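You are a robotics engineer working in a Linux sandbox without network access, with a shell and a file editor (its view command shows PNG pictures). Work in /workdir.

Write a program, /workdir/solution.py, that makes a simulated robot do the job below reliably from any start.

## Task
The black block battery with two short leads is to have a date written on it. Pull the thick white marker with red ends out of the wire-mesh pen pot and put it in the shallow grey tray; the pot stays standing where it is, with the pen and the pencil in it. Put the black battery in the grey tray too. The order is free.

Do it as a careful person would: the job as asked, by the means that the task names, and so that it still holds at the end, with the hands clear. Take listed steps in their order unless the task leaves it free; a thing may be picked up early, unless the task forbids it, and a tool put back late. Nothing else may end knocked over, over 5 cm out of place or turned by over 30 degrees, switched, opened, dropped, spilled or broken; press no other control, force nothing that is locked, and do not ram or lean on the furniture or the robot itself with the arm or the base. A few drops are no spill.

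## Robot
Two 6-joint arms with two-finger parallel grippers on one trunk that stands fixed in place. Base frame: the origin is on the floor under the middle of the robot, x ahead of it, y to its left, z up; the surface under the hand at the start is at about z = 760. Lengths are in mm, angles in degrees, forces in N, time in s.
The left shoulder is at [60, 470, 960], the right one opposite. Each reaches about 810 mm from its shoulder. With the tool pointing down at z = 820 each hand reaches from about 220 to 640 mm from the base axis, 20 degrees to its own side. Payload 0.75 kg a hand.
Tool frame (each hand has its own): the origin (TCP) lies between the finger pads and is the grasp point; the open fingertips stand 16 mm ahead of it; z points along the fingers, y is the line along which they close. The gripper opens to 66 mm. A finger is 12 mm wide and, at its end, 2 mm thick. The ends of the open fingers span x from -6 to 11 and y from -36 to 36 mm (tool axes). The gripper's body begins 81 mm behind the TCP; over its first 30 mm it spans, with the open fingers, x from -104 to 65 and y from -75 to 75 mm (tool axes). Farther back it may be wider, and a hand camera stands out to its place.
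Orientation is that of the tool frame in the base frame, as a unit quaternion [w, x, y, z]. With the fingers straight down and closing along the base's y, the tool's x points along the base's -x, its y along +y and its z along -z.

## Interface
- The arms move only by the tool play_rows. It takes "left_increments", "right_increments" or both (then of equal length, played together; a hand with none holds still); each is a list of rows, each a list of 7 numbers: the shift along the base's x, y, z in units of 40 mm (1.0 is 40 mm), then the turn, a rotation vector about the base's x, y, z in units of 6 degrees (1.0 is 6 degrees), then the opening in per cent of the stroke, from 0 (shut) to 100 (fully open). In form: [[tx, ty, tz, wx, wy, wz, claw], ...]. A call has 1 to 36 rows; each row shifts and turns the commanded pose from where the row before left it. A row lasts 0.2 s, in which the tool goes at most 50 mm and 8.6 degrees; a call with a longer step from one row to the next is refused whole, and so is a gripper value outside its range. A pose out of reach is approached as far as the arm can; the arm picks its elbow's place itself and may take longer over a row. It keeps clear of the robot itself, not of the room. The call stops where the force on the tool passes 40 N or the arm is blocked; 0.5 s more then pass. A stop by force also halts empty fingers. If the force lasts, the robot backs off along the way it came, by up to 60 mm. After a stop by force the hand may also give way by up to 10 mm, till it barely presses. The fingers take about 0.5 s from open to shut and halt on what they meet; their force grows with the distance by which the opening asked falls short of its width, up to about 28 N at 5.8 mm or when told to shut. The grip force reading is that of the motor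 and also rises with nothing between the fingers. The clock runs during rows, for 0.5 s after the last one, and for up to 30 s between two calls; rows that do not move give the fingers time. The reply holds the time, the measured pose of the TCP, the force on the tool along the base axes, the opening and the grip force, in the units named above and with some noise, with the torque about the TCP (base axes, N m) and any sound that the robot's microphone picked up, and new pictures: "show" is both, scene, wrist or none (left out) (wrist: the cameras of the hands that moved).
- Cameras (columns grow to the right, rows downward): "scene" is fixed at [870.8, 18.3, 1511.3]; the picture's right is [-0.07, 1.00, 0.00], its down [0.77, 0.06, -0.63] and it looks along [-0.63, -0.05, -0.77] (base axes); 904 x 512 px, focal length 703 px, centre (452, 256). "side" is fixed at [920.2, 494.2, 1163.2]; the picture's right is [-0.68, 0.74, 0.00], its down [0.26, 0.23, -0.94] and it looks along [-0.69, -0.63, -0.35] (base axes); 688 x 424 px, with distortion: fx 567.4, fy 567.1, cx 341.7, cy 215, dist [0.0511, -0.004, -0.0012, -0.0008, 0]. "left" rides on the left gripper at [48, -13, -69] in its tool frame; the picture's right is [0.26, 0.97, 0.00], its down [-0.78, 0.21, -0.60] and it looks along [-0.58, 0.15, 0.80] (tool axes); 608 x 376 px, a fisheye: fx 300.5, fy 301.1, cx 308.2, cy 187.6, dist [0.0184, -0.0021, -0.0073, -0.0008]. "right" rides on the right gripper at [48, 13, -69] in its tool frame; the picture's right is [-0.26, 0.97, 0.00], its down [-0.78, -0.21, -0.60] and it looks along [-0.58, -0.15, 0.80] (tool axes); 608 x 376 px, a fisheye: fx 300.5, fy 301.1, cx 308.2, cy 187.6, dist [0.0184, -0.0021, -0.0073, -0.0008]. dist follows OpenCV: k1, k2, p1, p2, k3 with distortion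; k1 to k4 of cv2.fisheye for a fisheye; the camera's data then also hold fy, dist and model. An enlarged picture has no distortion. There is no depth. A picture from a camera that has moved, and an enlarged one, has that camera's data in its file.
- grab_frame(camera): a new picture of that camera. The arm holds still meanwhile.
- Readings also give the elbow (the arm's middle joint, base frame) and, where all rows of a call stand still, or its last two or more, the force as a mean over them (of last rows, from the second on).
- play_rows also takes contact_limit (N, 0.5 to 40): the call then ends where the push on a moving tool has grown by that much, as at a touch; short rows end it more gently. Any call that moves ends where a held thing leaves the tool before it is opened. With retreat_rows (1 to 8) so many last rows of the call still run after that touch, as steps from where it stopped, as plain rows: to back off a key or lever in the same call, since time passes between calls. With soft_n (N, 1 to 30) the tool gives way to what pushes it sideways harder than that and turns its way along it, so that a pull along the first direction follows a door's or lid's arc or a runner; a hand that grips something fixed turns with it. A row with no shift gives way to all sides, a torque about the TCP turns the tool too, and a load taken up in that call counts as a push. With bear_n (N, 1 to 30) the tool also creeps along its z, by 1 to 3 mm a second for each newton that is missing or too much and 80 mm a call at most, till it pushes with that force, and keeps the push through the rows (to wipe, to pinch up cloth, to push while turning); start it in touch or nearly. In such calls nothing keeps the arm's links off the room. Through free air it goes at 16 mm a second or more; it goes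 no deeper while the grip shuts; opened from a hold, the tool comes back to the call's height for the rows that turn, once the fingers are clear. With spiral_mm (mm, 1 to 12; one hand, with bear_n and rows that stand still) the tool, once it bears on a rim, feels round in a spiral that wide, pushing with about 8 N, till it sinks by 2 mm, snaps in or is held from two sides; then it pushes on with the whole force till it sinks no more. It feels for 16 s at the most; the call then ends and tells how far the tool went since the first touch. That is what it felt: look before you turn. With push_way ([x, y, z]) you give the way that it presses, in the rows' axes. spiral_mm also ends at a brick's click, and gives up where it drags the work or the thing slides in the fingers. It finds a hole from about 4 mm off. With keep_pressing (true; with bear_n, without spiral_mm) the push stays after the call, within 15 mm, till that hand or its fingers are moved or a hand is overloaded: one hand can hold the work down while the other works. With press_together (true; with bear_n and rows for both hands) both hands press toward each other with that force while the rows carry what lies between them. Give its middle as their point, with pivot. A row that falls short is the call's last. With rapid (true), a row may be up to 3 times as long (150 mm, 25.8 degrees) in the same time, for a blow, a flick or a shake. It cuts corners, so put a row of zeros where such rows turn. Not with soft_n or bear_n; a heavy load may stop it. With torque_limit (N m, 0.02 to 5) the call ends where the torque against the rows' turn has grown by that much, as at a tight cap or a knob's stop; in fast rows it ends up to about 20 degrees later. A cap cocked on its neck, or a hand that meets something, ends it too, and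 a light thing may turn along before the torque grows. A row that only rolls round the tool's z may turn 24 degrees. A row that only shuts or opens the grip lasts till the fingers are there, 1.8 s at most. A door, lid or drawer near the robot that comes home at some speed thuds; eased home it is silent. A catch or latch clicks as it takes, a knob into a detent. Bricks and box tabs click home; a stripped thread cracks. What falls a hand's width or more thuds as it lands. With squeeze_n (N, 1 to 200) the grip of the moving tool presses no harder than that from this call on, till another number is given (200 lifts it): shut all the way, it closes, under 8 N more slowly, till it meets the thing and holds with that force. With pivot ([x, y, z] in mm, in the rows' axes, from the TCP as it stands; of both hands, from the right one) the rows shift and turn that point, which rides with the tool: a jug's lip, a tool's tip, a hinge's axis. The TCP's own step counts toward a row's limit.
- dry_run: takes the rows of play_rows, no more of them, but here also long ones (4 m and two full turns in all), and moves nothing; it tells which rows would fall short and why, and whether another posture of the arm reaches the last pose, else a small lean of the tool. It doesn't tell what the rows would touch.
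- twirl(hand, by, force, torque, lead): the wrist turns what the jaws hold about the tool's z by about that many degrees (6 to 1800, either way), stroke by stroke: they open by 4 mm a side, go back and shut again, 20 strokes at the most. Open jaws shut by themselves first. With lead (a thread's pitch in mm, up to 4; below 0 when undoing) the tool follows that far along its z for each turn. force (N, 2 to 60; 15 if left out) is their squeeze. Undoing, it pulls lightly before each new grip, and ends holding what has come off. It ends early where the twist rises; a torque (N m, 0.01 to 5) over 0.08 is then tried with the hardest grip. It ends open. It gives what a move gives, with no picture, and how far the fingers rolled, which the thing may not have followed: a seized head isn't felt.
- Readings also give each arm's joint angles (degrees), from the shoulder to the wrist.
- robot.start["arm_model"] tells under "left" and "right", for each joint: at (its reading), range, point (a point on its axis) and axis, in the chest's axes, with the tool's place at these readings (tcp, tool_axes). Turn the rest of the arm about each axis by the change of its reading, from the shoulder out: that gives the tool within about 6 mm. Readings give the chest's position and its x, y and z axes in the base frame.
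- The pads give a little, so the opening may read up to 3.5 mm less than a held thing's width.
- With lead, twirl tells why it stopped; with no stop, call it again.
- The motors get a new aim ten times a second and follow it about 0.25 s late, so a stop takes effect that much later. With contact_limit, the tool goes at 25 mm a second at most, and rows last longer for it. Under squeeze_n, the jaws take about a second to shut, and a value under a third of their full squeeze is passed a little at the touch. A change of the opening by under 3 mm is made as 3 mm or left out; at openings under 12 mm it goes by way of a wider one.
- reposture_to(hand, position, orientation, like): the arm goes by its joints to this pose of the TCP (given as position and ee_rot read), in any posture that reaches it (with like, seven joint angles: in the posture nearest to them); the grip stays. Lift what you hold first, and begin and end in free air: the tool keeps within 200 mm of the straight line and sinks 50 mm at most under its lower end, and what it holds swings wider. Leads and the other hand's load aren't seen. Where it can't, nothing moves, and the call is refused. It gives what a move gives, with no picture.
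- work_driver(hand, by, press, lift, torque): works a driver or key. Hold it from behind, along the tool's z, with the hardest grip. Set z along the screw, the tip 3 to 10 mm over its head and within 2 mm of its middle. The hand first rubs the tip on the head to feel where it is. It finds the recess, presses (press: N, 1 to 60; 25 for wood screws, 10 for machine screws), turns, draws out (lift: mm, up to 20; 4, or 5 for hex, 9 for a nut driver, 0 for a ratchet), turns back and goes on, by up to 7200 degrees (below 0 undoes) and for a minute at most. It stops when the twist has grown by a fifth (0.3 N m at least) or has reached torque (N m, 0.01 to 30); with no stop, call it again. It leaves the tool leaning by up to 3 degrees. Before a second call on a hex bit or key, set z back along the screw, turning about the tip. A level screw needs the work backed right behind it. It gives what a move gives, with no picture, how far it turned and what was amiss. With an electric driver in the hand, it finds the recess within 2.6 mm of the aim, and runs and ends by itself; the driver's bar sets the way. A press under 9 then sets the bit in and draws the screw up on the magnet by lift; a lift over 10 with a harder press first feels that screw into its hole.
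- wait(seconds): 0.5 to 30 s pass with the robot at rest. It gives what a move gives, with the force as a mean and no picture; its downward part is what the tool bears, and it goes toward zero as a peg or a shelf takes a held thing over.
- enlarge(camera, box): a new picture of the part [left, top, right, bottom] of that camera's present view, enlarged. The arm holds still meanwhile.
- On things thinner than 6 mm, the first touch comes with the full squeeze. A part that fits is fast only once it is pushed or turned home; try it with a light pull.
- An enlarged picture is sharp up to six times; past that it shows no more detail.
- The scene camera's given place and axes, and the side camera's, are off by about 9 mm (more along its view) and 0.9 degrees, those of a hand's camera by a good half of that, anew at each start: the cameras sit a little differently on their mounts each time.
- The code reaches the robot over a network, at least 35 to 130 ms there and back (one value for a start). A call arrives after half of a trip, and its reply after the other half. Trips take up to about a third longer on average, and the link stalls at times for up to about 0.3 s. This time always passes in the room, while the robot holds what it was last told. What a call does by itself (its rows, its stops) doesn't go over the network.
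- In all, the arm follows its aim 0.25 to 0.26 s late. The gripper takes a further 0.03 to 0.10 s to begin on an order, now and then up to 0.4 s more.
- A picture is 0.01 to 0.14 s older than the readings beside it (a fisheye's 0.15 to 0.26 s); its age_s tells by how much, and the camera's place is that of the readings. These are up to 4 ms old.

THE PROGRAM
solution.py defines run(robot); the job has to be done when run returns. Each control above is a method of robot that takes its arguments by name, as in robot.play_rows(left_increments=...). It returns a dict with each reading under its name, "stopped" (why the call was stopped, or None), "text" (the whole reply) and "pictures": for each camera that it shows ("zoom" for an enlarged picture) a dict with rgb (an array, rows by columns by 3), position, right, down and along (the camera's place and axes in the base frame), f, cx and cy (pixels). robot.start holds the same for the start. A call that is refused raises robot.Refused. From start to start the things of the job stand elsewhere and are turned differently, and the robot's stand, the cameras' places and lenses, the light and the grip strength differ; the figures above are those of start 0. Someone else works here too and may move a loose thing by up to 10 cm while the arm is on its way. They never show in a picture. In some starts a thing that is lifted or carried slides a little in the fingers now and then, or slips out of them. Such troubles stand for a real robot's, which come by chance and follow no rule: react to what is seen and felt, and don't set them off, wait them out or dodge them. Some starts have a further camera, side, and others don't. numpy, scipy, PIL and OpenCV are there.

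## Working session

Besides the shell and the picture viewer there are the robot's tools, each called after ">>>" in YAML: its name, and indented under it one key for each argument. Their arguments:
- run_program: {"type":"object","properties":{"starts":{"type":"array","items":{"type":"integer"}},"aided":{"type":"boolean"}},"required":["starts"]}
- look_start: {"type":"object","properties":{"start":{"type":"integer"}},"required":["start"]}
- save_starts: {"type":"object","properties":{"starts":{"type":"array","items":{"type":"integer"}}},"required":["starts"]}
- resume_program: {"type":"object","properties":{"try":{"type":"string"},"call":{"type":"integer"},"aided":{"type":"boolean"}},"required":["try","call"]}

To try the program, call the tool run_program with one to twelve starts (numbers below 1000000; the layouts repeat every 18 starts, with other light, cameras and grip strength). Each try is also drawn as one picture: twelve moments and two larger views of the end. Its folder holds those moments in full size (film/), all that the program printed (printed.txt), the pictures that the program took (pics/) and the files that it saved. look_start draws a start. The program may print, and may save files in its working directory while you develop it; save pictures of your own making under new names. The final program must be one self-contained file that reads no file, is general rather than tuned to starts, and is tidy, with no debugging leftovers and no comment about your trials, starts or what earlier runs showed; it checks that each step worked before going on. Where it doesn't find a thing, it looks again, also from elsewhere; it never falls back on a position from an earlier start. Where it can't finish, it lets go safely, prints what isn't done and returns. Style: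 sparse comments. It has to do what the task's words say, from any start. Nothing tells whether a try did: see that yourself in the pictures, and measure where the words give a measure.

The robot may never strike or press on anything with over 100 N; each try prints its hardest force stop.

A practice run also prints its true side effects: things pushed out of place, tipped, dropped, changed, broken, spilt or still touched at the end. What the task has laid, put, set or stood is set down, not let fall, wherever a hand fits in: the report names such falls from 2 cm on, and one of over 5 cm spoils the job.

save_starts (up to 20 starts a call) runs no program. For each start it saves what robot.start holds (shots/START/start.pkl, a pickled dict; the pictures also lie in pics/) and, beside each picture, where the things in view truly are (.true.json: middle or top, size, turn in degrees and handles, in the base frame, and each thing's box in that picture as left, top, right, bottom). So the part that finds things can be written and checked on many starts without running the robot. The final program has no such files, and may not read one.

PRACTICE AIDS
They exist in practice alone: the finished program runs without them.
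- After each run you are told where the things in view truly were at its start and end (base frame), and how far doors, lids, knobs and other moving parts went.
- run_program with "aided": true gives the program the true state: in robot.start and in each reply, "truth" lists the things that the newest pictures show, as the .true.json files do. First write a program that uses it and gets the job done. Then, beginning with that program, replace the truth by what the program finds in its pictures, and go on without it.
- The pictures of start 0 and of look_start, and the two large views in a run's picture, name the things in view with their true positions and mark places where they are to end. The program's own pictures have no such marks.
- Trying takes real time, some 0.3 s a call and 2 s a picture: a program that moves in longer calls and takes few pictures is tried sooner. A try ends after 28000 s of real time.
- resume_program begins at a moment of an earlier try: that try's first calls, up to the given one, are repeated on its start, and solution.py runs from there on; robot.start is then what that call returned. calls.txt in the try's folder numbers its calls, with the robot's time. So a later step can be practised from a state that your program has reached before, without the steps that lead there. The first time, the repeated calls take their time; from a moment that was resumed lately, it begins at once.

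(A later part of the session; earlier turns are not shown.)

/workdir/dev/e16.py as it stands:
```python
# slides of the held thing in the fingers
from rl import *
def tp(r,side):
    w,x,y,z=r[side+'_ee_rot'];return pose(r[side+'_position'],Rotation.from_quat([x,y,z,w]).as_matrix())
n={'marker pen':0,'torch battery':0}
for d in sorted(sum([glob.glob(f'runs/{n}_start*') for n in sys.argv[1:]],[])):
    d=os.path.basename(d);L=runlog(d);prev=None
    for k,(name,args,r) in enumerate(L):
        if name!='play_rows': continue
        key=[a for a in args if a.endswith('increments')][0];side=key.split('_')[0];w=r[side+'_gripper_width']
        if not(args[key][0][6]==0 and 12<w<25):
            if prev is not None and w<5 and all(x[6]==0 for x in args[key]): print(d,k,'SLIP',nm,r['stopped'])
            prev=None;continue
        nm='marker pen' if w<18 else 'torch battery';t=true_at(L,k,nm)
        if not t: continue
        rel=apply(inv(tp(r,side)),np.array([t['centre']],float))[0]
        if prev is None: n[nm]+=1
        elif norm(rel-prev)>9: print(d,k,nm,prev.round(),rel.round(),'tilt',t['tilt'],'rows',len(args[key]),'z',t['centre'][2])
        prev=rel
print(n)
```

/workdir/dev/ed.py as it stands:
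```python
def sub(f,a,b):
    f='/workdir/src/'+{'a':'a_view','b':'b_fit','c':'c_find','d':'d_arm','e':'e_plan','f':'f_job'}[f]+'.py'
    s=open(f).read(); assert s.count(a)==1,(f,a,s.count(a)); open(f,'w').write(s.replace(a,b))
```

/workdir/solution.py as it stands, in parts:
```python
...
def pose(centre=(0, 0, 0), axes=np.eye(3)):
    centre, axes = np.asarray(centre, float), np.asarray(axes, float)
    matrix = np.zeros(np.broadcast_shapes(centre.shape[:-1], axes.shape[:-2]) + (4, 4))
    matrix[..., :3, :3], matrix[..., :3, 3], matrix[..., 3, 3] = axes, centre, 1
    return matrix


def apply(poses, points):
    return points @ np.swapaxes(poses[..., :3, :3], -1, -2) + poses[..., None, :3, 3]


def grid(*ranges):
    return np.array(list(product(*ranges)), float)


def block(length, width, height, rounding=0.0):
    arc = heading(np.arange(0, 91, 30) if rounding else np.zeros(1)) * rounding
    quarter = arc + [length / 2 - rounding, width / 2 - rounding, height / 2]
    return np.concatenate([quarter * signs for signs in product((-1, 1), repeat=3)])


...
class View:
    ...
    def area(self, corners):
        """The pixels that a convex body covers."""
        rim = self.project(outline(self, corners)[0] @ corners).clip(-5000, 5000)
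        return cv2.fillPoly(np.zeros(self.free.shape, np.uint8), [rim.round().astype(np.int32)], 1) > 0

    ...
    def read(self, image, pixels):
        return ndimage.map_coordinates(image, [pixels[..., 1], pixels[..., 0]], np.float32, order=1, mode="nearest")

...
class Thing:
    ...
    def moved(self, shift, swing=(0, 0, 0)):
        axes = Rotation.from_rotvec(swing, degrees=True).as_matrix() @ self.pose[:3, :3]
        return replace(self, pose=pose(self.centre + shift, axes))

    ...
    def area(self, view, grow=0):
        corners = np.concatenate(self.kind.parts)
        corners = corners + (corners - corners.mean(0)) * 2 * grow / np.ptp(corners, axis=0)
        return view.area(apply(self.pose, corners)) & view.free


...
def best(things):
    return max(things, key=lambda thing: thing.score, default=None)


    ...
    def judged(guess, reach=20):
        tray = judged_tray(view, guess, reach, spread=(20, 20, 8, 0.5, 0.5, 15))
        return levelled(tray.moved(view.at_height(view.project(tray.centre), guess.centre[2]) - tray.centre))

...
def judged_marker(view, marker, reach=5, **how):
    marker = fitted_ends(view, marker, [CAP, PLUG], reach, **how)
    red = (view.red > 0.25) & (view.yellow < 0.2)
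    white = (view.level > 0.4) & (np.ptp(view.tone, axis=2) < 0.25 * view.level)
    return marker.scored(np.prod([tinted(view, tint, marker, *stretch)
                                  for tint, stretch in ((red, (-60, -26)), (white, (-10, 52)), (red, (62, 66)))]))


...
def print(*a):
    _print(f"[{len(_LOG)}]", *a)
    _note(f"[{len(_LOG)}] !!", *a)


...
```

>>> run_program:
  starts: [240,241,242,243,244,245,246,247,248,249,250,251]
  aided: true

```text
start 240: the program ran to its end; ended at 158 s after 78 calls; force stops 0; side effects: none; picture: runs/022_start240/film.png
truly, at the start (base frame, mm): marker pen middle [472.0, 16.0, 831.0], turned 17.0 degrees; parts tray top [387.0, 215.0, 764.0], turned -58.0 degrees; torch battery middle [435.0, -149.0, 770.0], turned -129.0 degrees; parts tray middle [387.0, 215.0, 772.0], turned -58.0 degrees; pencil middle [498.0, -16.0, 849.0], turned 151.0 degrees; pen middle [469.0, -28.0, 835.0], turned 92.0 degrees; pen pot middle [470.0, 0.0, 809.0], turned -90.0 degrees; torch tail cap middle [620.0, 320.0, 844.0], turned -90.0 degrees; treble knob middle [599.0, 152.0, 771.0], turned to 50.0 degrees (shut -135.0, open 135.0); bass knob middle [604.0, 133.0, 771.0], turned to -0.0 degrees (shut -135.0, open 135.0); volume knob middle [608.0, 114.0, 771.0], turned to 70.0 degrees (shut 0.0, open 270.0); pocket torch middle [620.0, 320.0, 798.0], turned -90.0 degrees; amplifier middle [657.0, 145.0, 770.0], turned 102.0 degrees; phone middle [651.0, 36.0, 764.0], turned -78.0 degrees; amplifier power plug middle [713.0, 181.0, 770.0], turned 102.0 degrees; cell tester middle [660.0, 455.0, 776.0], turned -90.0 degrees
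truly, at the end (base frame, mm): marker pen middle [402.0, 236.0, 774.0], turned -51.0 degrees; parts tray top [386.0, 216.0, 764.0], turned -58.0 degrees; torch battery middle [385.0, 163.0, 774.0], turned -142.0 degrees; sponge middle [420.0, 700.0, 776.0]; block battery middle [555.0, -479.0, 768.0], turned 82.0 degrees; rechargeable cell middle [605.0, 592.0, 771.0], turned -91.0 degrees; red probe middle [612.0, -516.0, 765.0], turned 90.0 degrees; stylus middle [570.0, -301.0, 764.0], turned 75.0 degrees; rechargeable cell middle [605.0, 660.0, 771.0], turned -95.0 degrees; cell tester sliding contact middle [640.0, 495.0, 790.0], slid to 0.0 (shut 0.0, open 12.0); cell tray middle [635.0, 625.0, 767.0], turned -90.0 degrees
truly, parts that move: treble knob turns from -135 (shut) to 135 (open) degrees: 50 at the start, 50 to 50 on the way, 50 at the end; bass knob turns from -135 (shut) to 135 (open) degrees: -0 at the start, -0 to -0 on the way, -0 at the end; volume knob turns from 0 (shut) to 270 (open) degrees: 70 at the start, 70 to 70 on the way, 70 at the end; cell tester sliding contact slides from 0 (shut) to 12 (open) mm: 0 at the start, 0 to 0 on the way, 0 at the end; pocket torch switch slides from 0 (shut) to 6 (open) mm: -0 at the start, -0 to -0 on the way, -0 at the end; red clip jaw turns from 0 (shut) to 14 (open) degrees: -0 at the start, -0 to -0 on the way, -0 at the end; small black clip jaw turns from 0 (shut) to 14 (open) degrees: -0 at the start, -0 to -0 on the way, -0 at the end
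[11] Trying again: the battery is not before the fingers
[78] Both lie in the tray.

start 241: the program ran to its end; ended at 187 s after 93 calls; force stops 0; side effects: none; picture: runs/022_start241/film.png
truly, at the start (base frame, mm): marker pen middle [472.0, 66.0, 831.0], turned 17.0 degrees; parts tray top [434.0, 201.0, 764.0], turned 176.0 degrees; torch battery middle [481.0, -175.0, 770.0], turned 175.0 degrees; pen middle [469.0, 22.0, 835.0], turned 92.0 degrees; pencil middle [498.0, 34.0, 849.0], turned 151.0 degrees; parts tray middle [434.0, 201.0, 772.0], turned 176.0 degrees; pen pot middle [470.0, 50.0, 809.0], turned -90.0 degrees; torch tail cap middle [620.0, 370.0, 844.0], turned -90.0 degrees; pocket torch switch middle [605.0, 370.0, 802.0], slid to -0.0 (shut 0.0, open 6.0); treble knob middle [599.0, 202.0, 771.0], turned to 50.0 degrees (shut -135.0, open 135.0); bass knob middle [604.0, 183.0, 771.0], turned to -0.0 degrees (shut -135.0, open 135.0); volume knob middle [608.0, 164.0, 771.0], turned to 70.0 degrees (shut 0.0, open 270.0); pocket torch middle [620.0, 370.0, 798.0], turned -90.0 degrees; stylus middle [570.0, -251.0, 764.0], turned 75.0 degrees; amplifier middle [657.0, 195.0, 770.0], turned 102.0 degrees
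truly, at the end (base frame, mm): marker pen middle [423.0, 183.0, 774.0], turned -10.0 degrees; parts tray top [434.0, 201.0, 764.0], turned 176.0 degrees; torch battery middle [468.0, 220.0, 774.0], turned -93.0 degrees; sponge middle [420.0, 750.0, 776.0]; block battery middle [555.0, -429.0, 768.0], turned 82.0 degrees; glass fuse middle [556.0, -510.0, 763.0], turned -75.0 degrees; stylus middle [570.0, -251.0, 764.0], turned 75.0 degrees; rechargeable cell middle [605.0, 642.0, 771.0], turned -91.0 degrees; red probe middle [612.0, -466.0, 765.0], turned 90.0 degrees; rechargeable cell middle [605.0, 710.0, 771.0], turned -95.0 degrees; cell tester sliding contact middle [640.0, 545.0, 790.0], slid to 0.0 (shut 0.0, open 12.0)
truly, parts that move: pocket torch switch slides from 0 (shut) to 6 (open) mm: -0 at the start, -0 to -0 on the way, -0 at the end; treble knob turns from -135 (shut) to 135 (open) degrees: 50 at the start, 50 to 50 on the way, 50 at the end; bass knob turns from -135 (shut) to 135 (open) degrees: -0 at the start, -0 to -0 on the way, -0 at the end; volume knob turns from 0 (shut) to 270 (open) degrees: 70 at the start, 70 to 70 on the way, 70 at the end; cell tester sliding contact slides from 0 (shut) to 12 (open) mm: 0 at the start, 0 to 0 on the way, 0 at the end; red clip jaw turns from 0 (shut) to 14 (open) degrees: -0 at the start, -0 to -0 on the way, -0 at the end; torch slide switch slides from 0 (shut) to 4 (open) mm: 0 at the start, 0 to 0 on the way, 0 at the end
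[93] Both lie in the tray.

start 242: the program ran to its end; ended at 252 s after 113 calls; force stops 0; side effects: none; picture: runs/022_start242/film.png
truly, at the start (base frame, mm): marker pen middle [472.0, -83.0, 831.0], turned 17.0 degrees; parts tray top [393.0, 167.0, 764.0], turned 136.0 degrees; torch battery middle [383.0, -153.0, 770.0], turned -136.0 degrees; pen middle [469.0, -128.0, 835.0], turned 92.0 degrees; pencil middle [498.0, -116.0, 849.0], turned 151.0 degrees; pen pot middle [470.0, -100.0, 809.0], turned -90.0 degrees; parts tray middle [393.0, 167.0, 772.0], turned 136.0 degrees; torch reflector middle [661.0, -257.0, 777.0], turned -58.0 degrees; volume knob middle [608.0, 14.0, 771.0], turned to 70.0 degrees (shut 0.0, open 270.0); phone middle [651.0, -63.0, 764.0], turned -78.0 degrees; bass knob middle [604.0, 33.0, 771.0], turned to -0.0 degrees (shut -135.0, open 135.0); red clip jaw middle [680.0, -178.0, 767.0], turned to -0.0 degrees (shut 0.0, open 14.0); stylus middle [570.0, -400.0, 764.0], turned 75.0 degrees; treble knob middle [599.0, 52.0, 771.0], turned to 50.0 degrees (shut -135.0, open 135.0); torch tail cap middle [620.0, 220.0, 844.0], turned -90.0 degrees; pocket torch switch middle [605.0, 220.0, 802.0], slid to -0.0 (shut 0.0, open 6.0)
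truly, at the end (base frame, mm): marker pen middle [374.0, 149.0, 774.0], turned -63.0 degrees; parts tray top [390.0, 169.0, 764.0], turned 137.0 degrees; torch battery middle [421.0, 155.0, 774.0], turned -131.0 degrees; stylus middle [570.0, -400.0, 764.0], turned 75.0 degrees; block battery middle [555.0, -579.0, 768.0], turned 82.0 degrees; pen middle [469.0, -128.0, 835.0], turned 92.0 degrees; sponge middle [420.0, 600.0, 776.0]; pencil middle [498.0, -116.0, 849.0], turned 151.0 degrees; circuit board middle [655.0, -495.0, 767.0], turned -84.0 degrees; red probe middle [612.0, -616.0, 765.0], turned 90.0 degrees
truly, parts that move: volume knob turns from 0 (shut) to 270 (open) degrees: 70 at the start, 70 to 70 on the way, 70 at the end; bass knob turns from -135 (shut) to 135 (open) degrees: -0 at the start, -0 to -0 on the way, -0 at the end; red clip jaw turns from 0 (shut) to 14 (open) degrees: -0 at the start, -0 to -0 on the way, -0 at the end; treble knob turns from -135 (shut) to 135 (open) degrees: 50 at the start, 50 to 50 on the way, 50 at the end; pocket torch switch slides from 0 (shut) to 6 (open) mm: -0 at the start, -0 to -0 on the way, -0 at the end; cell tester sliding contact slides from 0 (shut) to 12 (open) mm: 0 at the start, 0 to 0 on the way, 0 at the end
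[12] Trying again: the battery is not before the fingers
[113] Both lie in the tray.

start 243: the program ran to its end; ended at 171 s after 80 calls; force stops 0; side effects: none; picture: runs/022_start243/film.png
truly, at the start (base frame, mm): marker pen middle [499.0, 664.0, 831.0], turned 62.0 degrees; parts tray top [272.0, 757.0, 764.0], turned 97.0 degrees; torch battery middle [661.0, 472.0, 770.0], turned 98.0 degrees; pen middle [528.0, 630.0, 835.0], turned 137.0 degrees; pencil middle [540.0, 659.0, 849.0], turned -164.0 degrees; pen pot middle [509.0, 651.0, 809.0], turned -45.0 degrees; parts tray middle [272.0, 757.0, 772.0], turned 97.0 degrees
truly, at the end (base frame, mm): marker pen middle [287.0, 754.0, 774.0], turned 90.0 degrees; parts tray top [271.0, 756.0, 764.0], turned 97.0 degrees; torch battery middle [249.0, 788.0, 774.0], turned -70.0 degrees; pen middle [528.0, 630.0, 835.0], turned 137.0 degrees; pencil middle [540.0, 659.0, 849.0], turned -164.0 degrees
truly, parts that move: treble knob turns from -135 (shut) to 135 (open) degrees: 50 at the start, 50 to 50 on the way, 50 at the end; bass knob turns from -135 (shut) to 135 (open) degrees: -0 at the start, -0 to -0 on the way, -0 at the end; red clip jaw turns from 0 (shut) to 14 (open) degrees: -0 at the start, -0 to -0 on the way, -0 at the end; pocket torch switch slides from 0 (shut) to 6 (open) mm: -0 at the start, -0 to -0 on the way, -0 at the end; volume knob turns from 0 (shut) to 270 (open) degrees: 70 at the start, 70 to 70 on the way, 70 at the end; cell tester sliding contact slides from 0 (shut) to 12 (open) mm: 0 at the start, 0 to 0 on the way, 0 at the end
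[14] Trying again: the battery is not before the fingers
[80] Both lie in the tray.

start 244: the program ran to its end; ended at 209 s after 109 calls; force stops 0; side effects: none; picture: runs/022_start244/film.png
truly, at the start (base frame, mm): marker pen middle [522.0, 16.0, 831.0], turned 17.0 degrees; parts tray top [449.0, 204.0, 764.0], turned -122.0 degrees; torch battery middle [445.0, -150.0, 770.0], turned -88.0 degrees; pen middle [519.0, -28.0, 835.0], turned 92.0 degrees; pencil middle [548.0, -16.0, 849.0], turned 151.0 degrees; pen pot middle [520.0, 0.0, 809.0], turned -90.0 degrees; parts tray middle [449.0, 204.0, 772.0], turned -122.0 degrees; stylus middle [620.0, -301.0, 764.0], turned 75.0 degrees; torch reflector middle [711.0, -157.0, 777.0], turned -58.0 degrees; treble knob middle [649.0, 152.0, 771.0], turned to 50.0 degrees (shut -135.0, open 135.0); bass knob middle [654.0, 133.0, 771.0], turned to -0.0 degrees (shut -135.0, open 135.0); torch tail cap middle [670.0, 320.0, 844.0], turned -90.0 degrees; volume knob middle [658.0, 114.0, 771.0], turned to 70.0 degrees (shut 0.0, open 270.0)
truly, at the end (base frame, mm): marker pen middle [413.0, 199.0, 774.0], turned -127.0 degrees; parts tray top [449.0, 203.0, 764.0], turned -121.0 degrees; torch battery middle [448.0, 173.0, 774.0], turned 158.0 degrees; sponge middle [470.0, 700.0, 776.0]; block battery middle [605.0, -479.0, 768.0], turned 82.0 degrees; stylus middle [620.0, -301.0, 764.0], turned 75.0 degrees
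truly, parts that move: treble knob turns from -135 (shut) to 135 (open) degrees: 50 at the start, 50 to 50 on the way, 50 at the end; bass knob turns from -135 (shut) to 135 (open) degrees: -0 at the start, -0 to -0 on the way, -0 at the end; volume knob turns from 0 (shut) to 270 (open) degrees: 70 at the start, 70 to 70 on the way, 70 at the end; red clip jaw turns from 0 (shut) to 14 (open) degrees: -0 at the start, -0 to -0 on the way, -0 at the end; phone power button slides from 0 (shut) to 0 (open) mm: -0 at the start, -0 to -0 on the way, -0 at the end; pocket torch switch slides from 0 (shut) to 6 (open) mm: -0 at the start, -0 to -0 on the way, -0 at the end
[12] Trying again: the battery is not before the fingers
[109] Both lie in the tray.

start 245: the program ran to its end; ended at 227 s after 107 calls; force stops 0; side effects: none; picture: runs/022_start245/film.png
truly, at the start (base frame, mm): marker pen middle [422.0, 17.0, 831.0], turned 17.0 degrees; parts tray top [374.0, 152.0, 764.0], turned 172.0 degrees; torch battery middle [471.0, -134.0, 770.0], turned -126.0 degrees; pen middle [419.0, -28.0, 835.0], turned 92.0 degrees; pencil middle [448.0, -16.0, 849.0], turned 151.0 degrees; parts tray middle [374.0, 152.0, 772.0], turned 172.0 degrees; pen pot middle [420.0, 0.0, 809.0], turned -90.0 degrees; treble knob middle [549.0, 152.0, 771.0], turned to 50.0 degrees (shut -135.0, open 135.0); bass knob middle [554.0, 133.0, 771.0], turned to -0.0 degrees (shut -135.0, open 135.0); torch tail cap middle [570.0, 320.0, 844.0], turned -90.0 degrees; volume knob middle [558.0, 114.0, 771.0], turned to 70.0 degrees (shut 0.0, open 270.0); pocket torch switch middle [555.0, 320.0, 802.0], slid to -0.0 (shut 0.0, open 6.0); amplifier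 middle [607.0, 145.0, 770.0], turned 102.0 degrees; pocket torch middle [570.0, 320.0, 798.0], turned -90.0 degrees; phone middle [601.0, 36.0, 764.0], turned -78.0 degrees; stylus middle [520.0, -301.0, 764.0], turned 75.0 degrees
truly, at the end (base frame, mm): marker pen middle [389.0, 117.0, 774.0], turned -172.0 degrees; parts tray top [373.0, 152.0, 764.0], turned 171.0 degrees; torch battery middle [332.0, 184.0, 774.0], turned 84.0 degrees; sponge middle [370.0, 700.0, 776.0]; block battery middle [505.0, -479.0, 768.0], turned 82.0 degrees; stylus middle [520.0, -301.0, 764.0], turned 75.0 degrees; rechargeable cell middle [555.0, 592.0, 771.0], turned -91.0 degrees; cell tester sliding contact middle [590.0, 495.0, 790.0], slid to 0.0 (shut 0.0, open 12.0); rechargeable cell middle [555.0, 660.0, 771.0], turned -95.0 degrees; torch tail cap middle [570.0, 320.0, 844.0], turned -90.0 degrees; red probe middle [562.0, -516.0, 765.0], turned 90.0 degrees; circuit board middle [605.0, -395.0, 767.0], turned -84.0 degrees; cell tray middle [585.0, 625.0, 767.0], turned -90.0 degrees; pocket torch switch middle [555.0, 320.0, 802.0], slid to -0.0 (shut 0.0, open 6.0); rechargeable cell middle [611.0, 592.0, 771.0], turned -83.0 degrees; cell tester middle [610.0, 455.0, 776.0], turned -90.0 degrees
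truly, parts that move: treble knob turns from -135 (shut) to 135 (open) degrees: 50 at the start, 50 to 50 on the way, 50 at the end; bass knob turns from -135 (shut) to 135 (open) degrees: -0 at the start, -0 to -0 on the way, -0 at the end; volume knob turns from 0 (shut) to 270 (open) degrees: 70 at the start, 70 to 70 on the way, 70 at the end; pocket torch switch slides from 0 (shut) to 6 (open) mm: -0 at the start, -0 to -0 on the way, -0 at the end; cell tester sliding contact slides from 0 (shut) to 12 (open) mm: 0 at the start, 0 to 0 on the way, 0 at the end; red clip jaw turns from 0 (shut) to 14 (open) degrees: -0 at the start, -0 to -0 on the way, -0 at the end; small black clip jaw turns from 0 (shut) to 14 (open) degrees: -0 at the start, -0 to -0 on the way, -0 at the end; torch slide switch slides from 0 (shut) to 4 (open) mm: 0 at the start, 0 to 0 on the way, 0 at the end
[10] Trying again: the battery is not before the fingers
[107] Both lie in the tray.

start 246: the program ran to its end; ended at 285 s after 137 calls; force stops 0; side effects: none; picture: runs/022_start246/film.png
truly, at the start (base frame, mm): marker pen middle [472.0, 16.0, 831.0], turned 17.0 degrees; parts tray top [411.0, 194.0, 764.0], turned -92.0 degrees; torch battery middle [477.0, -130.0, 770.0], turned -4.0 degrees; torch tail cap middle [620.0, 320.0, 844.0], turned -90.0 degrees; parts tray middle [411.0, 194.0, 772.0], turned -92.0 degrees; pocket torch switch middle [605.0, 320.0, 802.0], slid to -0.0 (shut 0.0, open 6.0); pen middle [469.0, -28.0, 835.0], turned 92.0 degrees; pocket torch middle [620.0, 320.0, 798.0], turned -90.0 degrees; treble knob middle [599.0, 152.0, 771.0], turned to 50.0 degrees (shut -135.0, open 135.0); pencil middle [498.0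, -16.0, 849.0], turned 151.0 degrees; bass knob middle [604.0, 133.0, 771.0], turned to -0.0 degrees (shut -135.0, open 135.0); volume knob middle [608.0, 114.0, 771.0], turned to 70.0 degrees (shut 0.0, open 270.0); pen pot middle [470.0, 0.0, 809.0], turned -90.0 degrees; amplifier middle [657.0, 145.0, 770.0], turned 102.0 degrees; amplifier power plug middle [713.0, 181.0, 770.0], turned 102.0 degrees; cell tester middle [660.0, 455.0, 776.0], turned -90.0 degrees
truly, at the end (base frame, mm): marker pen middle [416.0, 197.0, 774.0], turned 74.0 degrees; parts tray top [410.0, 195.0, 764.0], turned -92.0 degrees; torch battery middle [386.0, 248.0, 774.0], turned -3.0 degrees; block battery middle [555.0, -479.0, 768.0], turned 82.0 degrees; stylus middle [570.0, -301.0, 764.0], turned 75.0 degrees; red probe middle [612.0, -516.0, 765.0], turned 90.0 degrees; circuit board middle [655.0, -395.0, 767.0], turned -84.0 degrees
truly, parts that move: pocket torch switch slides from 0 (shut) to 6 (open) mm: -0 at the start, -0 to -0 on the way, -0 at the end; treble knob turns from -135 (shut) to 135 (open) degrees: 50 at the start, 50 to 50 on the way, 50 at the end; bass knob turns from -135 (shut) to 135 (open) degrees: -0 at the start, -0 to -0 on the way, -0 at the end; volume knob turns from 0 (shut) to 270 (open) degrees: 70 at the start, 70 to 70 on the way, 70 at the end; red clip jaw turns from 0 (shut) to 14 (open) degrees: -0 at the start, -0 to -0 on the way, -0 at the end; torch slide switch slides from 0 (shut) to 4 (open) mm: 0 at the start, 0 to 0 on the way, 0 at the end
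[17] Trying again: the battery is not before the fingers
[65] Trying again: the battery has slipped out of the fingers
[137] Both lie in the tray.

start 247: the program ran to its end; ended at 140 s after 65 calls; force stops 0; side effects: none; picture: runs/022_start247/film.png
truly, at the start (base frame, mm): marker pen middle [422.0, -33.0, 831.0], turned 17.0 degrees; parts tray top [326.0, 136.0, 764.0], turned 123.0 degrees; torch battery middle [472.0, -151.0, 770.0], turned -115.0 degrees; parts tray middle [326.0, 136.0, 772.0], turned 123.0 degrees; pen middle [419.0, -78.0, 835.0], turned 92.0 degrees; pencil middle [448.0, -66.0, 849.0], turned 151.0 degrees; pen pot middle [420.0, -50.0, 809.0], turned -90.0 degrees; torch tail cap middle [570.0, 270.0, 844.0], turned -90.0 degrees; treble knob middle [549.0, 102.0, 771.0], turned to 50.0 degrees (shut -135.0, open 135.0); bass knob middle [554.0, 83.0, 771.0], turned to -0.0 degrees (shut -135.0, open 135.0); volume knob middle [558.0, 64.0, 771.0], turned to 70.0 degrees (shut 0.0, open 270.0); pocket torch middle [570.0, 270.0, 798.0], turned -90.0 degrees; amplifier middle [607.0, 95.0, 770.0], turned 102.0 degrees; phone middle [601.0, -14.0, 764.0], turned -78.0 degrees; amplifier power plug middle [663.0, 131.0, 770.0], turned 102.0 degrees; stylus middle [520.0, -351.0, 764.0], turned 75.0 degrees
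truly, at the end (base frame, mm): marker pen middle [302.0, 130.0, 773.0], turned -68.0 degrees; parts tray top [324.0, 136.0, 764.0], turned 122.0 degrees; torch battery middle [361.0, 116.0, 774.0], turned -146.0 degrees; sponge middle [370.0, 650.0, 776.0]; block battery middle [505.0, -529.0, 768.0], turned 82.0 degrees; stylus middle [520.0, -351.0, 764.0], turned 75.0 degrees; glass fuse middle [506.0, -610.0, 763.0], turned -75.0 degrees; rechargeable cell middle [555.0, 542.0, 771.0], turned -91.0 degrees; cell tester sliding contact middle [590.0, 445.0, 790.0], slid to 0.0 (shut 0.0, open 12.0); torch tail cap middle [570.0, 270.0, 844.0], turned -90.0 degrees; red probe middle [562.0, -566.0, 765.0], turned 90.0 degrees; rechargeable cell middle [555.0, 610.0, 771.0], turned -95.0 degrees; pocket torch switch middle [555.0, 270.0, 802.0], slid to -0.0 (shut 0.0, open 6.0); circuit board middle [605.0, -445.0, 767.0], turned -84.0 degrees; cell tray middle [585.0, 575.0, 767.0], turned -90.0 degrees; cell tester middle [610.0, 405.0, 776.0], turned -90.0 degrees
truly, parts that move: treble knob turns from -135 (shut) to 135 (open) degrees: 50 at the start, 50 to 50 on the way, 50 at the end; bass knob turns from -135 (shut) to 135 (open) degrees: -0 at the start, -0 to -0 on the way, -0 at the end; volume knob turns from 0 (shut) to 270 (open) degrees: 70 at the start, 70 to 70 on the way, 70 at the end; cell tester sliding contact slides from 0 (shut) to 12 (open) mm: 0 at the start, 0 to 0 on the way, 0 at the end; red clip jaw turns from 0 (shut) to 14 (open) degrees: -0 at the start, -0 to -0 on the way, -0 at the end; pocket torch switch slides from 0 (shut) to 6 (open) mm: -0 at the start, -0 to -0 on the way, -0 at the end
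[65] Both lie in the tray.

start 248: the program ran to its end; ended at 203 s after 91 calls; force stops 0; side effects: none; picture: runs/022_start248/film.png
truly, at the start (base frame, mm): marker pen middle [422.0, -83.0, 831.0], turned 17.0 degrees; parts tray top [410.0, 135.0, 764.0], turned -50.0 degrees; torch battery middle [390.0, -196.0, 770.0], turned -157.0 degrees; pen middle [419.0, -128.0, 835.0], turned 92.0 degrees; pencil middle [448.0, -116.0, 849.0], turned 151.0 degrees; pen pot middle [420.0, -100.0, 809.0], turned -90.0 degrees; parts tray middle [410.0, 135.0, 772.0], turned -50.0 degrees; torch tail cap middle [570.0, 220.0, 844.0], turned -90.0 degrees; treble knob middle [549.0, 52.0, 771.0], turned to 50.0 degrees (shut -135.0, open 135.0); bass knob middle [554.0, 33.0, 771.0], turned to -0.0 degrees (shut -135.0, open 135.0); pocket torch middle [570.0, 220.0, 798.0], turned -90.0 degrees; volume knob middle [558.0, 14.0, 771.0], turned to 70.0 degrees (shut 0.0, open 270.0); phone middle [601.0, -64.0, 764.0], turned -78.0 degrees; amplifier middle [607.0, 45.0, 770.0], turned 102.0 degrees; torch reflector middle [611.0, -257.0, 777.0], turned -58.0 degrees; red clip jaw middle [630.0, -179.0, 767.0], turned to -0.0 degrees (shut 0.0, open 14.0)
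truly, at the end (base frame, mm): marker pen middle [418.0, 159.0, 774.0], turned -39.0 degrees; parts tray top [402.0, 134.0, 764.0], turned -49.0 degrees; torch battery middle [413.0, 80.0, 774.0], turned -141.0 degrees; sponge middle [370.0, 600.0, 776.0]; block battery middle [505.0, -579.0, 768.0], turned 82.0 degrees; rechargeable cell middle [555.0, 560.0, 771.0], turned -95.0 degrees; rechargeable cell middle [555.0, 492.0, 771.0], turned -91.0 degrees; cell tray middle [585.0, 525.0, 767.0], turned -90.0 degrees; circuit board middle [605.0, -495.0, 767.0], turned -84.0 degrees; red probe middle [562.0, -616.0, 765.0], turned 90.0 degrees; cell tester sliding contact middle [590.0, 395.0, 790.0], slid to 0.0 (shut 0.0, open 12.0); rechargeable cell middle [611.0, 560.0, 771.0], turned -87.0 degrees; rechargeable cell middle [611.0, 492.0, 771.0], turned -83.0 degrees; pen middle [419.0, -128.0, 835.0], turned 92.0 degrees; pencil middle [448.0, -116.0, 849.0], turned 151.0 degrees; black probe middle [612.0, -616.0, 766.0], turned 90.0 degrees
truly, parts that move: treble knob turns from -135 (shut) to 135 (open) degrees: 50 at the start, 50 to 50 on the way, 50 at the end; bass knob turns from -135 (shut) to 135 (open) degrees: -0 at the start, -0 to -0 on the way, -0 at the end; volume knob turns from 0 (shut) to 270 (open) degrees: 70 at the start, 70 to 70 on the way, 70 at the end; red clip jaw turns from 0 (shut) to 14 (open) degrees: -0 at the start, -0 to -0 on the way, -0 at the end; cell tester sliding contact slides from 0 (shut) to 12 (open) mm: 0 at the start, 0 to 0 on the way, 0 at the end; phone power button slides from 0 (shut) to 0 (open) mm: -0 at the start, -0 to -0 on the way, -0 at the end; pocket torch switch slides from 0 (shut) to 6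 (open) mm: -0 at the start, -0 to -0 on the way, -0 at the end
[23] Trying again: the battery has slipped out of the fingers
[91] Both lie in the tray.

start 249: the program ran to its end; ended at 199 s after 95 calls; force stops 0; side effects: none; picture: runs/022_start249/film.png
truly, at the start (base frame, mm): marker pen middle [422.0, -83.0, 831.0], turned 17.0 degrees; parts tray top [390.0, 178.0, 764.0], turned -49.0 degrees; torch battery middle [329.0, -169.0, 770.0], turned 105.0 degrees; pencil middle [448.0, -116.0, 849.0], turned 151.0 degrees; pen middle [419.0, -128.0, 835.0], turned 92.0 degrees; pen pot middle [420.0, -100.0, 809.0], turned -90.0 degrees; parts tray middle [390.0, 178.0, 772.0], turned -49.0 degrees; volume knob middle [558.0, 14.0, 771.0], turned to 70.0 degrees (shut 0.0, open 270.0); bass knob middle [554.0, 33.0, 771.0], turned to -0.0 degrees (shut -135.0, open 135.0); treble knob middle [549.0, 52.0, 771.0], turned to 50.0 degrees (shut -135.0, open 135.0); phone middle [601.0, -64.0, 764.0], turned -78.0 degrees; red clip jaw middle [630.0, -179.0, 767.0], turned to -0.0 degrees (shut 0.0, open 14.0); torch reflector middle [611.0, -257.0, 777.0], turned -58.0 degrees; red clip middle [629.0, -179.0, 764.0], turned 164.0 degrees; amplifier middle [607.0, 45.0, 770.0], turned 102.0 degrees; torch tail cap middle [570.0, 220.0, 844.0], turned -90.0 degrees
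truly, at the end (base frame, mm): marker pen middle [402.0, 192.0, 774.0], turned 111.0 degrees; parts tray top [390.0, 178.0, 764.0], turned -48.0 degrees; torch battery middle [343.0, 198.0, 774.0], turned 44.0 degrees; sponge middle [370.0, 600.0, 776.0]; stylus middle [520.0, -401.0, 764.0], turned 75.0 degrees; block battery middle [505.0, -579.0, 768.0], turned 82.0 degrees; rechargeable cell middle [555.0, 492.0, 771.0], turned -91.0 degrees; cell tray middle [585.0, 525.0, 767.0], turned -90.0 degrees; glass fuse middle [506.0, -660.0, 763.0], turned -75.0 degrees; cell tester sliding contact middle [590.0, 395.0, 790.0], slid to 0.0 (shut 0.0, open 12.0); circuit board middle [605.0, -495.0, 767.0], turned -84.0 degrees; pen middle [419.0, -128.0, 835.0], turned 92.0 degrees; red probe middle [562.0, -616.0, 765.0], turned 90.0 degrees; pencil middle [448.0, -116.0, 849.0], turned 151.0 degrees; cell tester middle [610.0, 355.0, 776.0], turned -90.0 degrees; black probe middle [612.0, -616.0, 766.0], turned 90.0 degrees
truly, parts that move: volume knob turns from 0 (shut) to 270 (open) degrees: 70 at the start, 70 to 70 on the way, 70 at the end; bass knob turns from -135 (shut) to 135 (open) degrees: -0 at the start, -0 to -0 on the way, -0 at the end; treble knob turns from -135 (shut) to 135 (open) degrees: 50 at the start, 50 to 50 on the way, 50 at the end; red clip jaw turns from 0 (shut) to 14 (open) degrees: -0 at the start, -0 to -0 on the way, -0 at the end; cell tester sliding contact slides from 0 (shut) to 12 (open) mm: 0 at the start, 0 to 0 on the way, 0 at the end; phone power button slides from 0 (shut) to 0 (open) mm: -0 at the start, -0 to -0 on the way, -0 at the end; pocket torch switch slides from 0 (shut) to 6 (open) mm: -0 at the start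, -0 to -0 on the way, -0 at the end
[95] Both lie in the tray.

start 250: the program ran to its end; ended at 187 s after 97 calls; force stops 0; side effects: none; picture: runs/022_start250/film.png
truly, at the start (base frame, mm): marker pen middle [522.0, 16.0, 831.0], turned 17.0 degrees; parts tray top [406.0, 203.0, 764.0], turned -132.0 degrees; torch battery middle [411.0, -168.0, 770.0], turned -174.0 degrees; pen middle [519.0, -28.0, 835.0], turned 92.0 degrees; pencil middle [548.0, -16.0, 849.0], turned 151.0 degrees; pen pot middle [520.0, 0.0, 809.0], turned -90.0 degrees; parts tray middle [406.0, 203.0, 772.0], turned -132.0 degrees
truly, at the end (base frame, mm): marker pen middle [407.0, 239.0, 774.0], turned 42.0 degrees; parts tray top [401.0, 208.0, 764.0], turned -133.0 degrees; torch battery middle [396.0, 157.0, 774.0], turned 136.0 degrees; block battery middle [605.0, -479.0, 768.0], turned 82.0 degrees; stylus middle [620.0, -301.0, 764.0], turned 75.0 degrees
truly, parts that move: red clip jaw turns from 0 (shut) to 14 (open) degrees: -0 at the start, -0 to -0 on the way, -0 at the end; volume knob turns from 0 (shut) to 270 (open) degrees: 70 at the start, 70 to 70 on the way, 70 at the end; bass knob turns from -135 (shut) to 135 (open) degrees: -0 at the start, -0 to -0 on the way, -0 at the end; treble knob turns from -135 (shut) to 135 (open) degrees: 50 at the start, 50 to 50 on the way, 50 at the end; pocket torch switch slides from 0 (shut) to 6 (open) mm: -0 at the start, -0 to -0 on the way, -0 at the end
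[97] Both lie in the tray.

start 251: the program ran to its end; ended at 151 s after 69 calls; force stops 0; side effects: none; picture: runs/022_start251/film.png
truly, at the start (base frame, mm): marker pen middle [472.0, -34.0, 831.0], turned 17.0 degrees; parts tray top [432.0, 163.0, 764.0], turned -115.0 degrees; torch battery middle [387.0, -124.0, 770.0], turned -73.0 degrees; pen middle [469.0, -78.0, 835.0], turned 92.0 degrees; pencil middle [498.0, -66.0, 849.0], turned 151.0 degrees; pen pot middle [470.0, -50.0, 809.0], turned -90.0 degrees; parts tray middle [432.0, 163.0, 772.0], turned -115.0 degrees; stylus middle [570.0, -351.0, 764.0], turned 75.0 degrees; treble knob middle [599.0, 102.0, 771.0], turned to 50.0 degrees (shut -135.0, open 135.0); torch tail cap middle [620.0, 270.0, 844.0], turned -90.0 degrees; torch reflector middle [661.0, -207.0, 777.0], turned -58.0 degrees; bass knob middle [604.0, 83.0, 771.0], turned to -0.0 degrees (shut -135.0, open 135.0); pocket torch switch middle [605.0, 270.0, 802.0], slid to -0.0 (shut 0.0, open 6.0); volume knob middle [608.0, 64.0, 771.0], turned to 70.0 degrees (shut 0.0, open 270.0); black lamp wire middle [689.0, -187.0, 782.0]; red clip jaw middle [680.0, -129.0, 767.0], turned to -0.0 degrees (shut 0.0, open 14.0)
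truly, at the end (base frame, mm): marker pen middle [413.0, 200.0, 774.0], turned 61.0 degrees; parts tray top [433.0, 163.0, 764.0], turned -115.0 degrees; torch battery middle [467.0, 145.0, 774.0], turned -14.0 degrees; block battery middle [555.0, -529.0, 768.0], turned 82.0 degrees; glass fuse middle [556.0, -610.0, 763.0], turned -75.0 degrees; red probe middle [612.0, -566.0, 765.0], turned 90.0 degrees; stylus middle [570.0, -351.0, 764.0], turned 75.0 degrees
truly, parts that move: treble knob turns from -135 (shut) to 135 (open) degrees: 50 at the start, 50 to 50 on the way, 50 at the end; bass knob turns from -135 (shut) to 135 (open) degrees: -0 at the start, -0 to -0 on the way, -0 at the end; pocket torch switch slides from 0 (shut) to 6 (open) mm: -0 at the start, -0 to -0 on the way, -0 at the end; volume knob turns from 0 (shut) to 270 (open) degrees: 70 at the start, 70 to 70 on the way, 70 at the end; red clip jaw turns from 0 (shut) to 14 (open) degrees: -0 at the start, -0 to -0 on the way, -0 at the end
[69] Both lie in the tray.
```

```bash
cd /workdir; cp -r src src_022; OMP_NUM_THREADS=1 python dev/e15.py 022 2>&1 | tail -15; OMP_NUM_THREADS=1 python dev/e16.py 022 2>&1 | tail -12; cat dev/sh.py | head -30; cat dev/sm.sh
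```

```text
022_start249 (76, 86, '0/3', 15.3)
022_start244 (90, 101, '0/3', 15.2)
022_start248 (98, 78, '0/2', 15.6)
022_start242 (111, 66, '0/3', 20.8)
022_start241 (113, 54, '0/16', 20.9)
022_start245 (126, 100, '0/3', 15.6)
022_start240 (136, 43, '0/9', 35.0)
022_start247 (146, 38, '2/4', 65.9)
022_start243 (154, 37, '0/4', 20.9)
022_start251 (162, 56, '0/3', 15.4)
022_start246 (169, 99, '0/16', 20.9)
022_start250 (174, 67, '2/4', 66.0)
12
022_start242 96 marker pen [-50.  10.  28.] [-50.  -8.  25.] tilt 89 rows 33 z 887.0
022_start244 64 torch battery [15. -7.  3.] [ 11. -16.   4.] tilt 7 rows 22 z 848.0
022_start244 94 marker pen [45. 11. 11.] [55. -7. 14.] tilt 86 rows 28 z 894.0
022_start245 31 torch battery [ 14. -15.   7.] [17. -1.  7.] tilt 8 rows 29 z 838.0
022_start245 91 marker pen [-55.  12.  31.] [-40.   3.  33.] tilt 128 rows 26 z 950.0
022_start246 65 SLIP torch battery stopped in row 4 (left hand): the held thing left the tool; the commanded pose is now the measured one
022_start246 123 marker pen [-48.   5.  29.] [-40.  -4.  25.] tilt 93 rows 18 z 887.0
022_start248 22 torch battery [-0.  4.  4.] [-14.   4.  24.] tilt 4 rows 4 z 777.0
022_start248 23 SLIP torch battery stopped in row 1 (right hand): the held thing left the tool; the commanded pose is now the measured one
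022_start250 80 marker pen [-48.  14.  40.] [-44.  -5.  27.] tilt 95 rows 21 z 904.0
022_start251 52 marker pen [-45.   6.  35.] [-40.  -3.  30.] tilt 92 rows 20 z 887.0
{'marker pen': 12, 'torch battery': 21}
from rl import *
d=sys.argv[1];L=runlog(d);ims=[]
for k in map(int,sys.argv[3:]):
    p=pic(d,L,k);im=p['rgb'][...,::-1];s=min(376/im.shape[0],608/im.shape[1]);im=cv2.resize(im,None,fx=s,fy=s,interpolation=cv2.INTER_AREA);o=np.zeros((376,608,3),np.uint8);o[:im.shape[0],:im.shape[1]]=im[:376,:608];o=np.uint8(255*(o/255)**.8);cv2.putText(o,str(k),(5,20),0,.7,(0,255,0),2);ims.append(o)
n=int(sys.argv[2])
while len(ims)%n: ims.append(ims[0]*0)
cv2.imwrite('v/sh.png',np.vstack([np.hstack(ims[i:i+n]) for i in range(0,len(ims),n)]))
#!/bin/bash
# summary of a batch
for d in /workdir/runs/$1_start*; do echo "== $(basename $d)"; grep "!!\|touch\|above\|width\|plan " $d/trace.txt | sed -E 's/ z \[.*//; s/ +/ /g' | tr '\n' ';' | cut -c1-${2:-900}; echo; done
```

View /workdir/runs/022_start246/film.png

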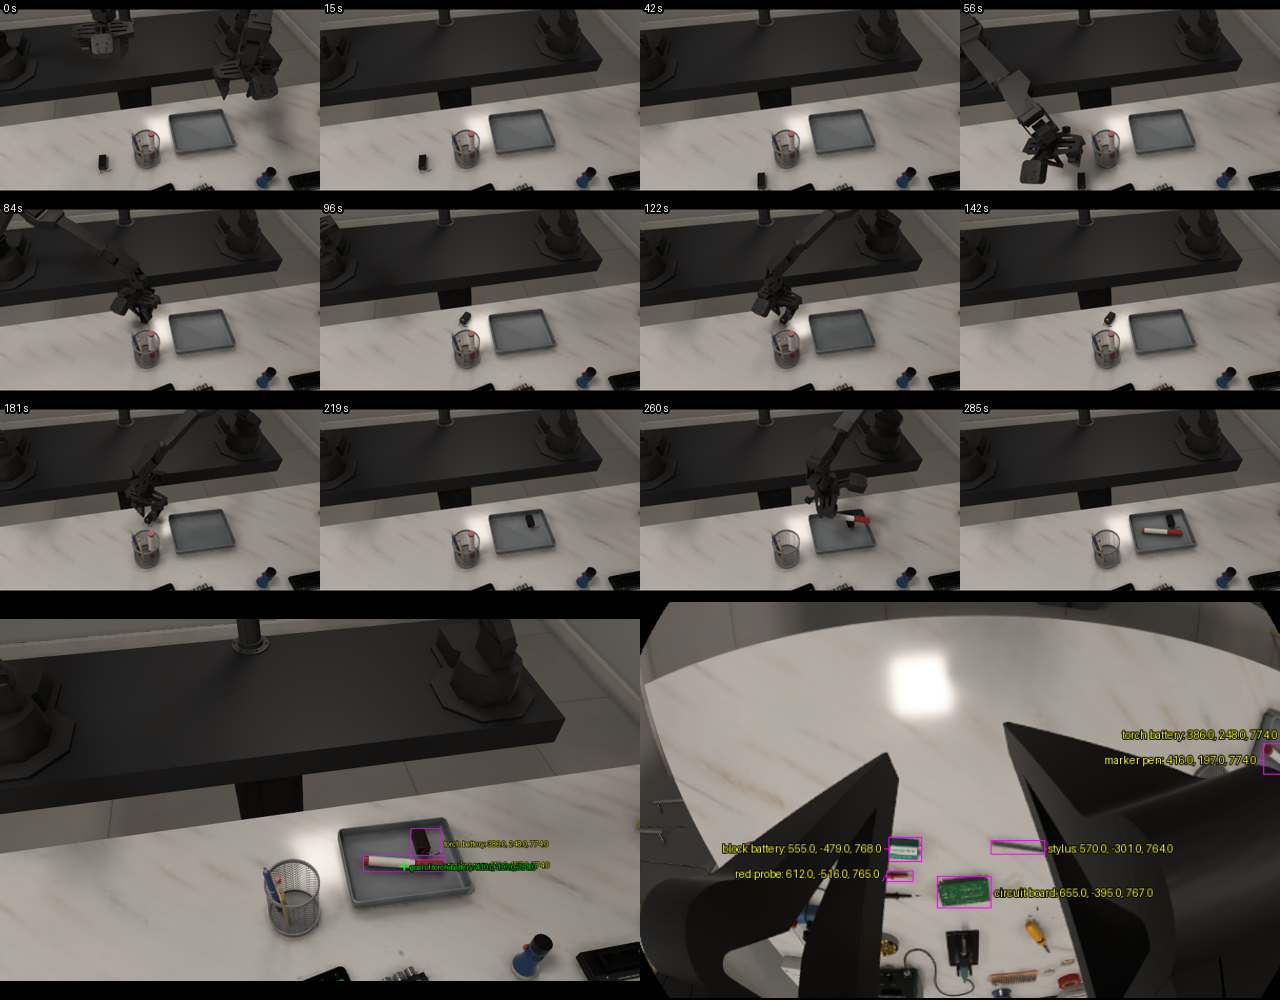

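```bash
cd /workdir; cat build.py; python build.py final; wc solution.py; grep -n "debug\|trace\|watched\|truth\|open(\|DEBUG\|show(" solution.py; python -m pyflakes solution.py 2>&1 | head; awk 'length>130{print NR": "length}' solution.py
python - <<'EOF'
import ast,re,collections
src=open('/workdir/solution.py').read();t=ast.parse(src)
names=collections.Counter(re.findall(r'[A-Za-z_]\w*',src))
for n in ast.walk(t):
    if isinstance(n,(ast.FunctionDef,ast.ClassDef)) and names[n.name]<2: print('unused def',n.name)
    if isinstance(n,ast.Name) and isinstance(n.ctx,ast.Store) and names[n.id]<2: print('unused name',n.id)
    if isinstance(n,(ast.Import,ast.ImportFrom)):
        for a in n.names:
            if names[(a.asname or a.name)]<2: print('unused import',a.name)
for f in ast.walk(t):
    if isinstance(f,ast.FunctionDef):
        st={n.id for n in ast.walk(f) if isinstance(n,ast.Name) and isinstance(n.ctx,ast.Store)}|{a.arg for a in f.args.args}
        ld={n.id for n in ast.walk(f) if isinstance(n,ast.Name) and isinstance(n.ctx,ast.Load)}
        if st-ld-{'_','self'}: print(f.name,st-ld-{'_','self'})
EOF
grep -n "#" solution.py
```

```text
import glob,sys
s=''.join(open(f).read() for f in sorted(glob.glob('/workdir/src/*.py')))
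if 'final' in sys.argv: s=''.join(l for l in s.splitlines(True) if not l.rstrip().endswith('# DEBUG'))
else: s+=open('/workdir/dev/dbg.py').read()+f'\n_MODE = {sys.argv[-1]!r}\n'
open('/workdir/solution.py','w').write(s)
 1359  7866 65198 solution.py
python3.13: No module named pyflakes
1257: 132
1265: 132
248:CAP, PLUG = (9, -20.5, -66.5), (8.35, 60, 67.5)  # the marker's red ends: radius, inner and outer rim
553:REACH = 585  # of the wrist; farther out, the joints' friction reads as a force that stops the arm
847:        hidden, bounds = from_above(view, top, TABLE)[::6, ::6].cumsum(0) > 2.5, []  # past the table's near edge
1172:        # The cameras disagree, but a big difference more likely means that the thing has been moved.
```

```bash
cd /workdir; sed -n '1257p;1265p' solution.py; cd dev; cat > e_.py <<'EOF'
from ed import sub
sub('f','''        view.free &= ~ndimage.binary_dilation(view.area(apply(arm.pose @ arm.held.pose, block(*arm.held.kind.size))), iterations=10)
''','''        covered = view.area(apply(arm.pose @ arm.held.pose, block(*arm.held.kind.size)))
        view.free &= ~ndimage.binary_dilation(covered, iterations=10)
''')
sub('f','''            seen = best(judged_marker(view, held.moved(slide * held.axis, swing * arm.pose[:3, 1]), spread=(5,) * 6, least_seen=0.5)
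                        for slide, swing in grid((0, -8, -16), (0, -12, 12)))
''','''            judged = partial(judged_marker, view, spread=(5,) * 6, least_seen=0.5)
            seen = best(judged(held.moved(slide * held.axis, swing * arm.pose[:3, 1]))
                        for slide, swing in grid((0, -8, -16), (0, -12, 12)))
''')
EOF
python e_.py; cd ..; python build.py final; awk 'length>130{print NR": "length}' solution.py; python -c "import solution"; md5sum solution.py; cp solution.py final_023.py
```

```text
            seen = best(judged_marker(view, held.moved(slide * held.axis, swing * arm.pose[:3, 1]), spread=(5,) * 6, least_seen=0.5)
        view.free &= ~ndimage.binary_dilation(view.area(apply(arm.pose @ arm.held.pose, block(*arm.held.kind.size))), iterations=10)
f59c9f68d1dd537f78ac612f0c454d67  solution.py
```

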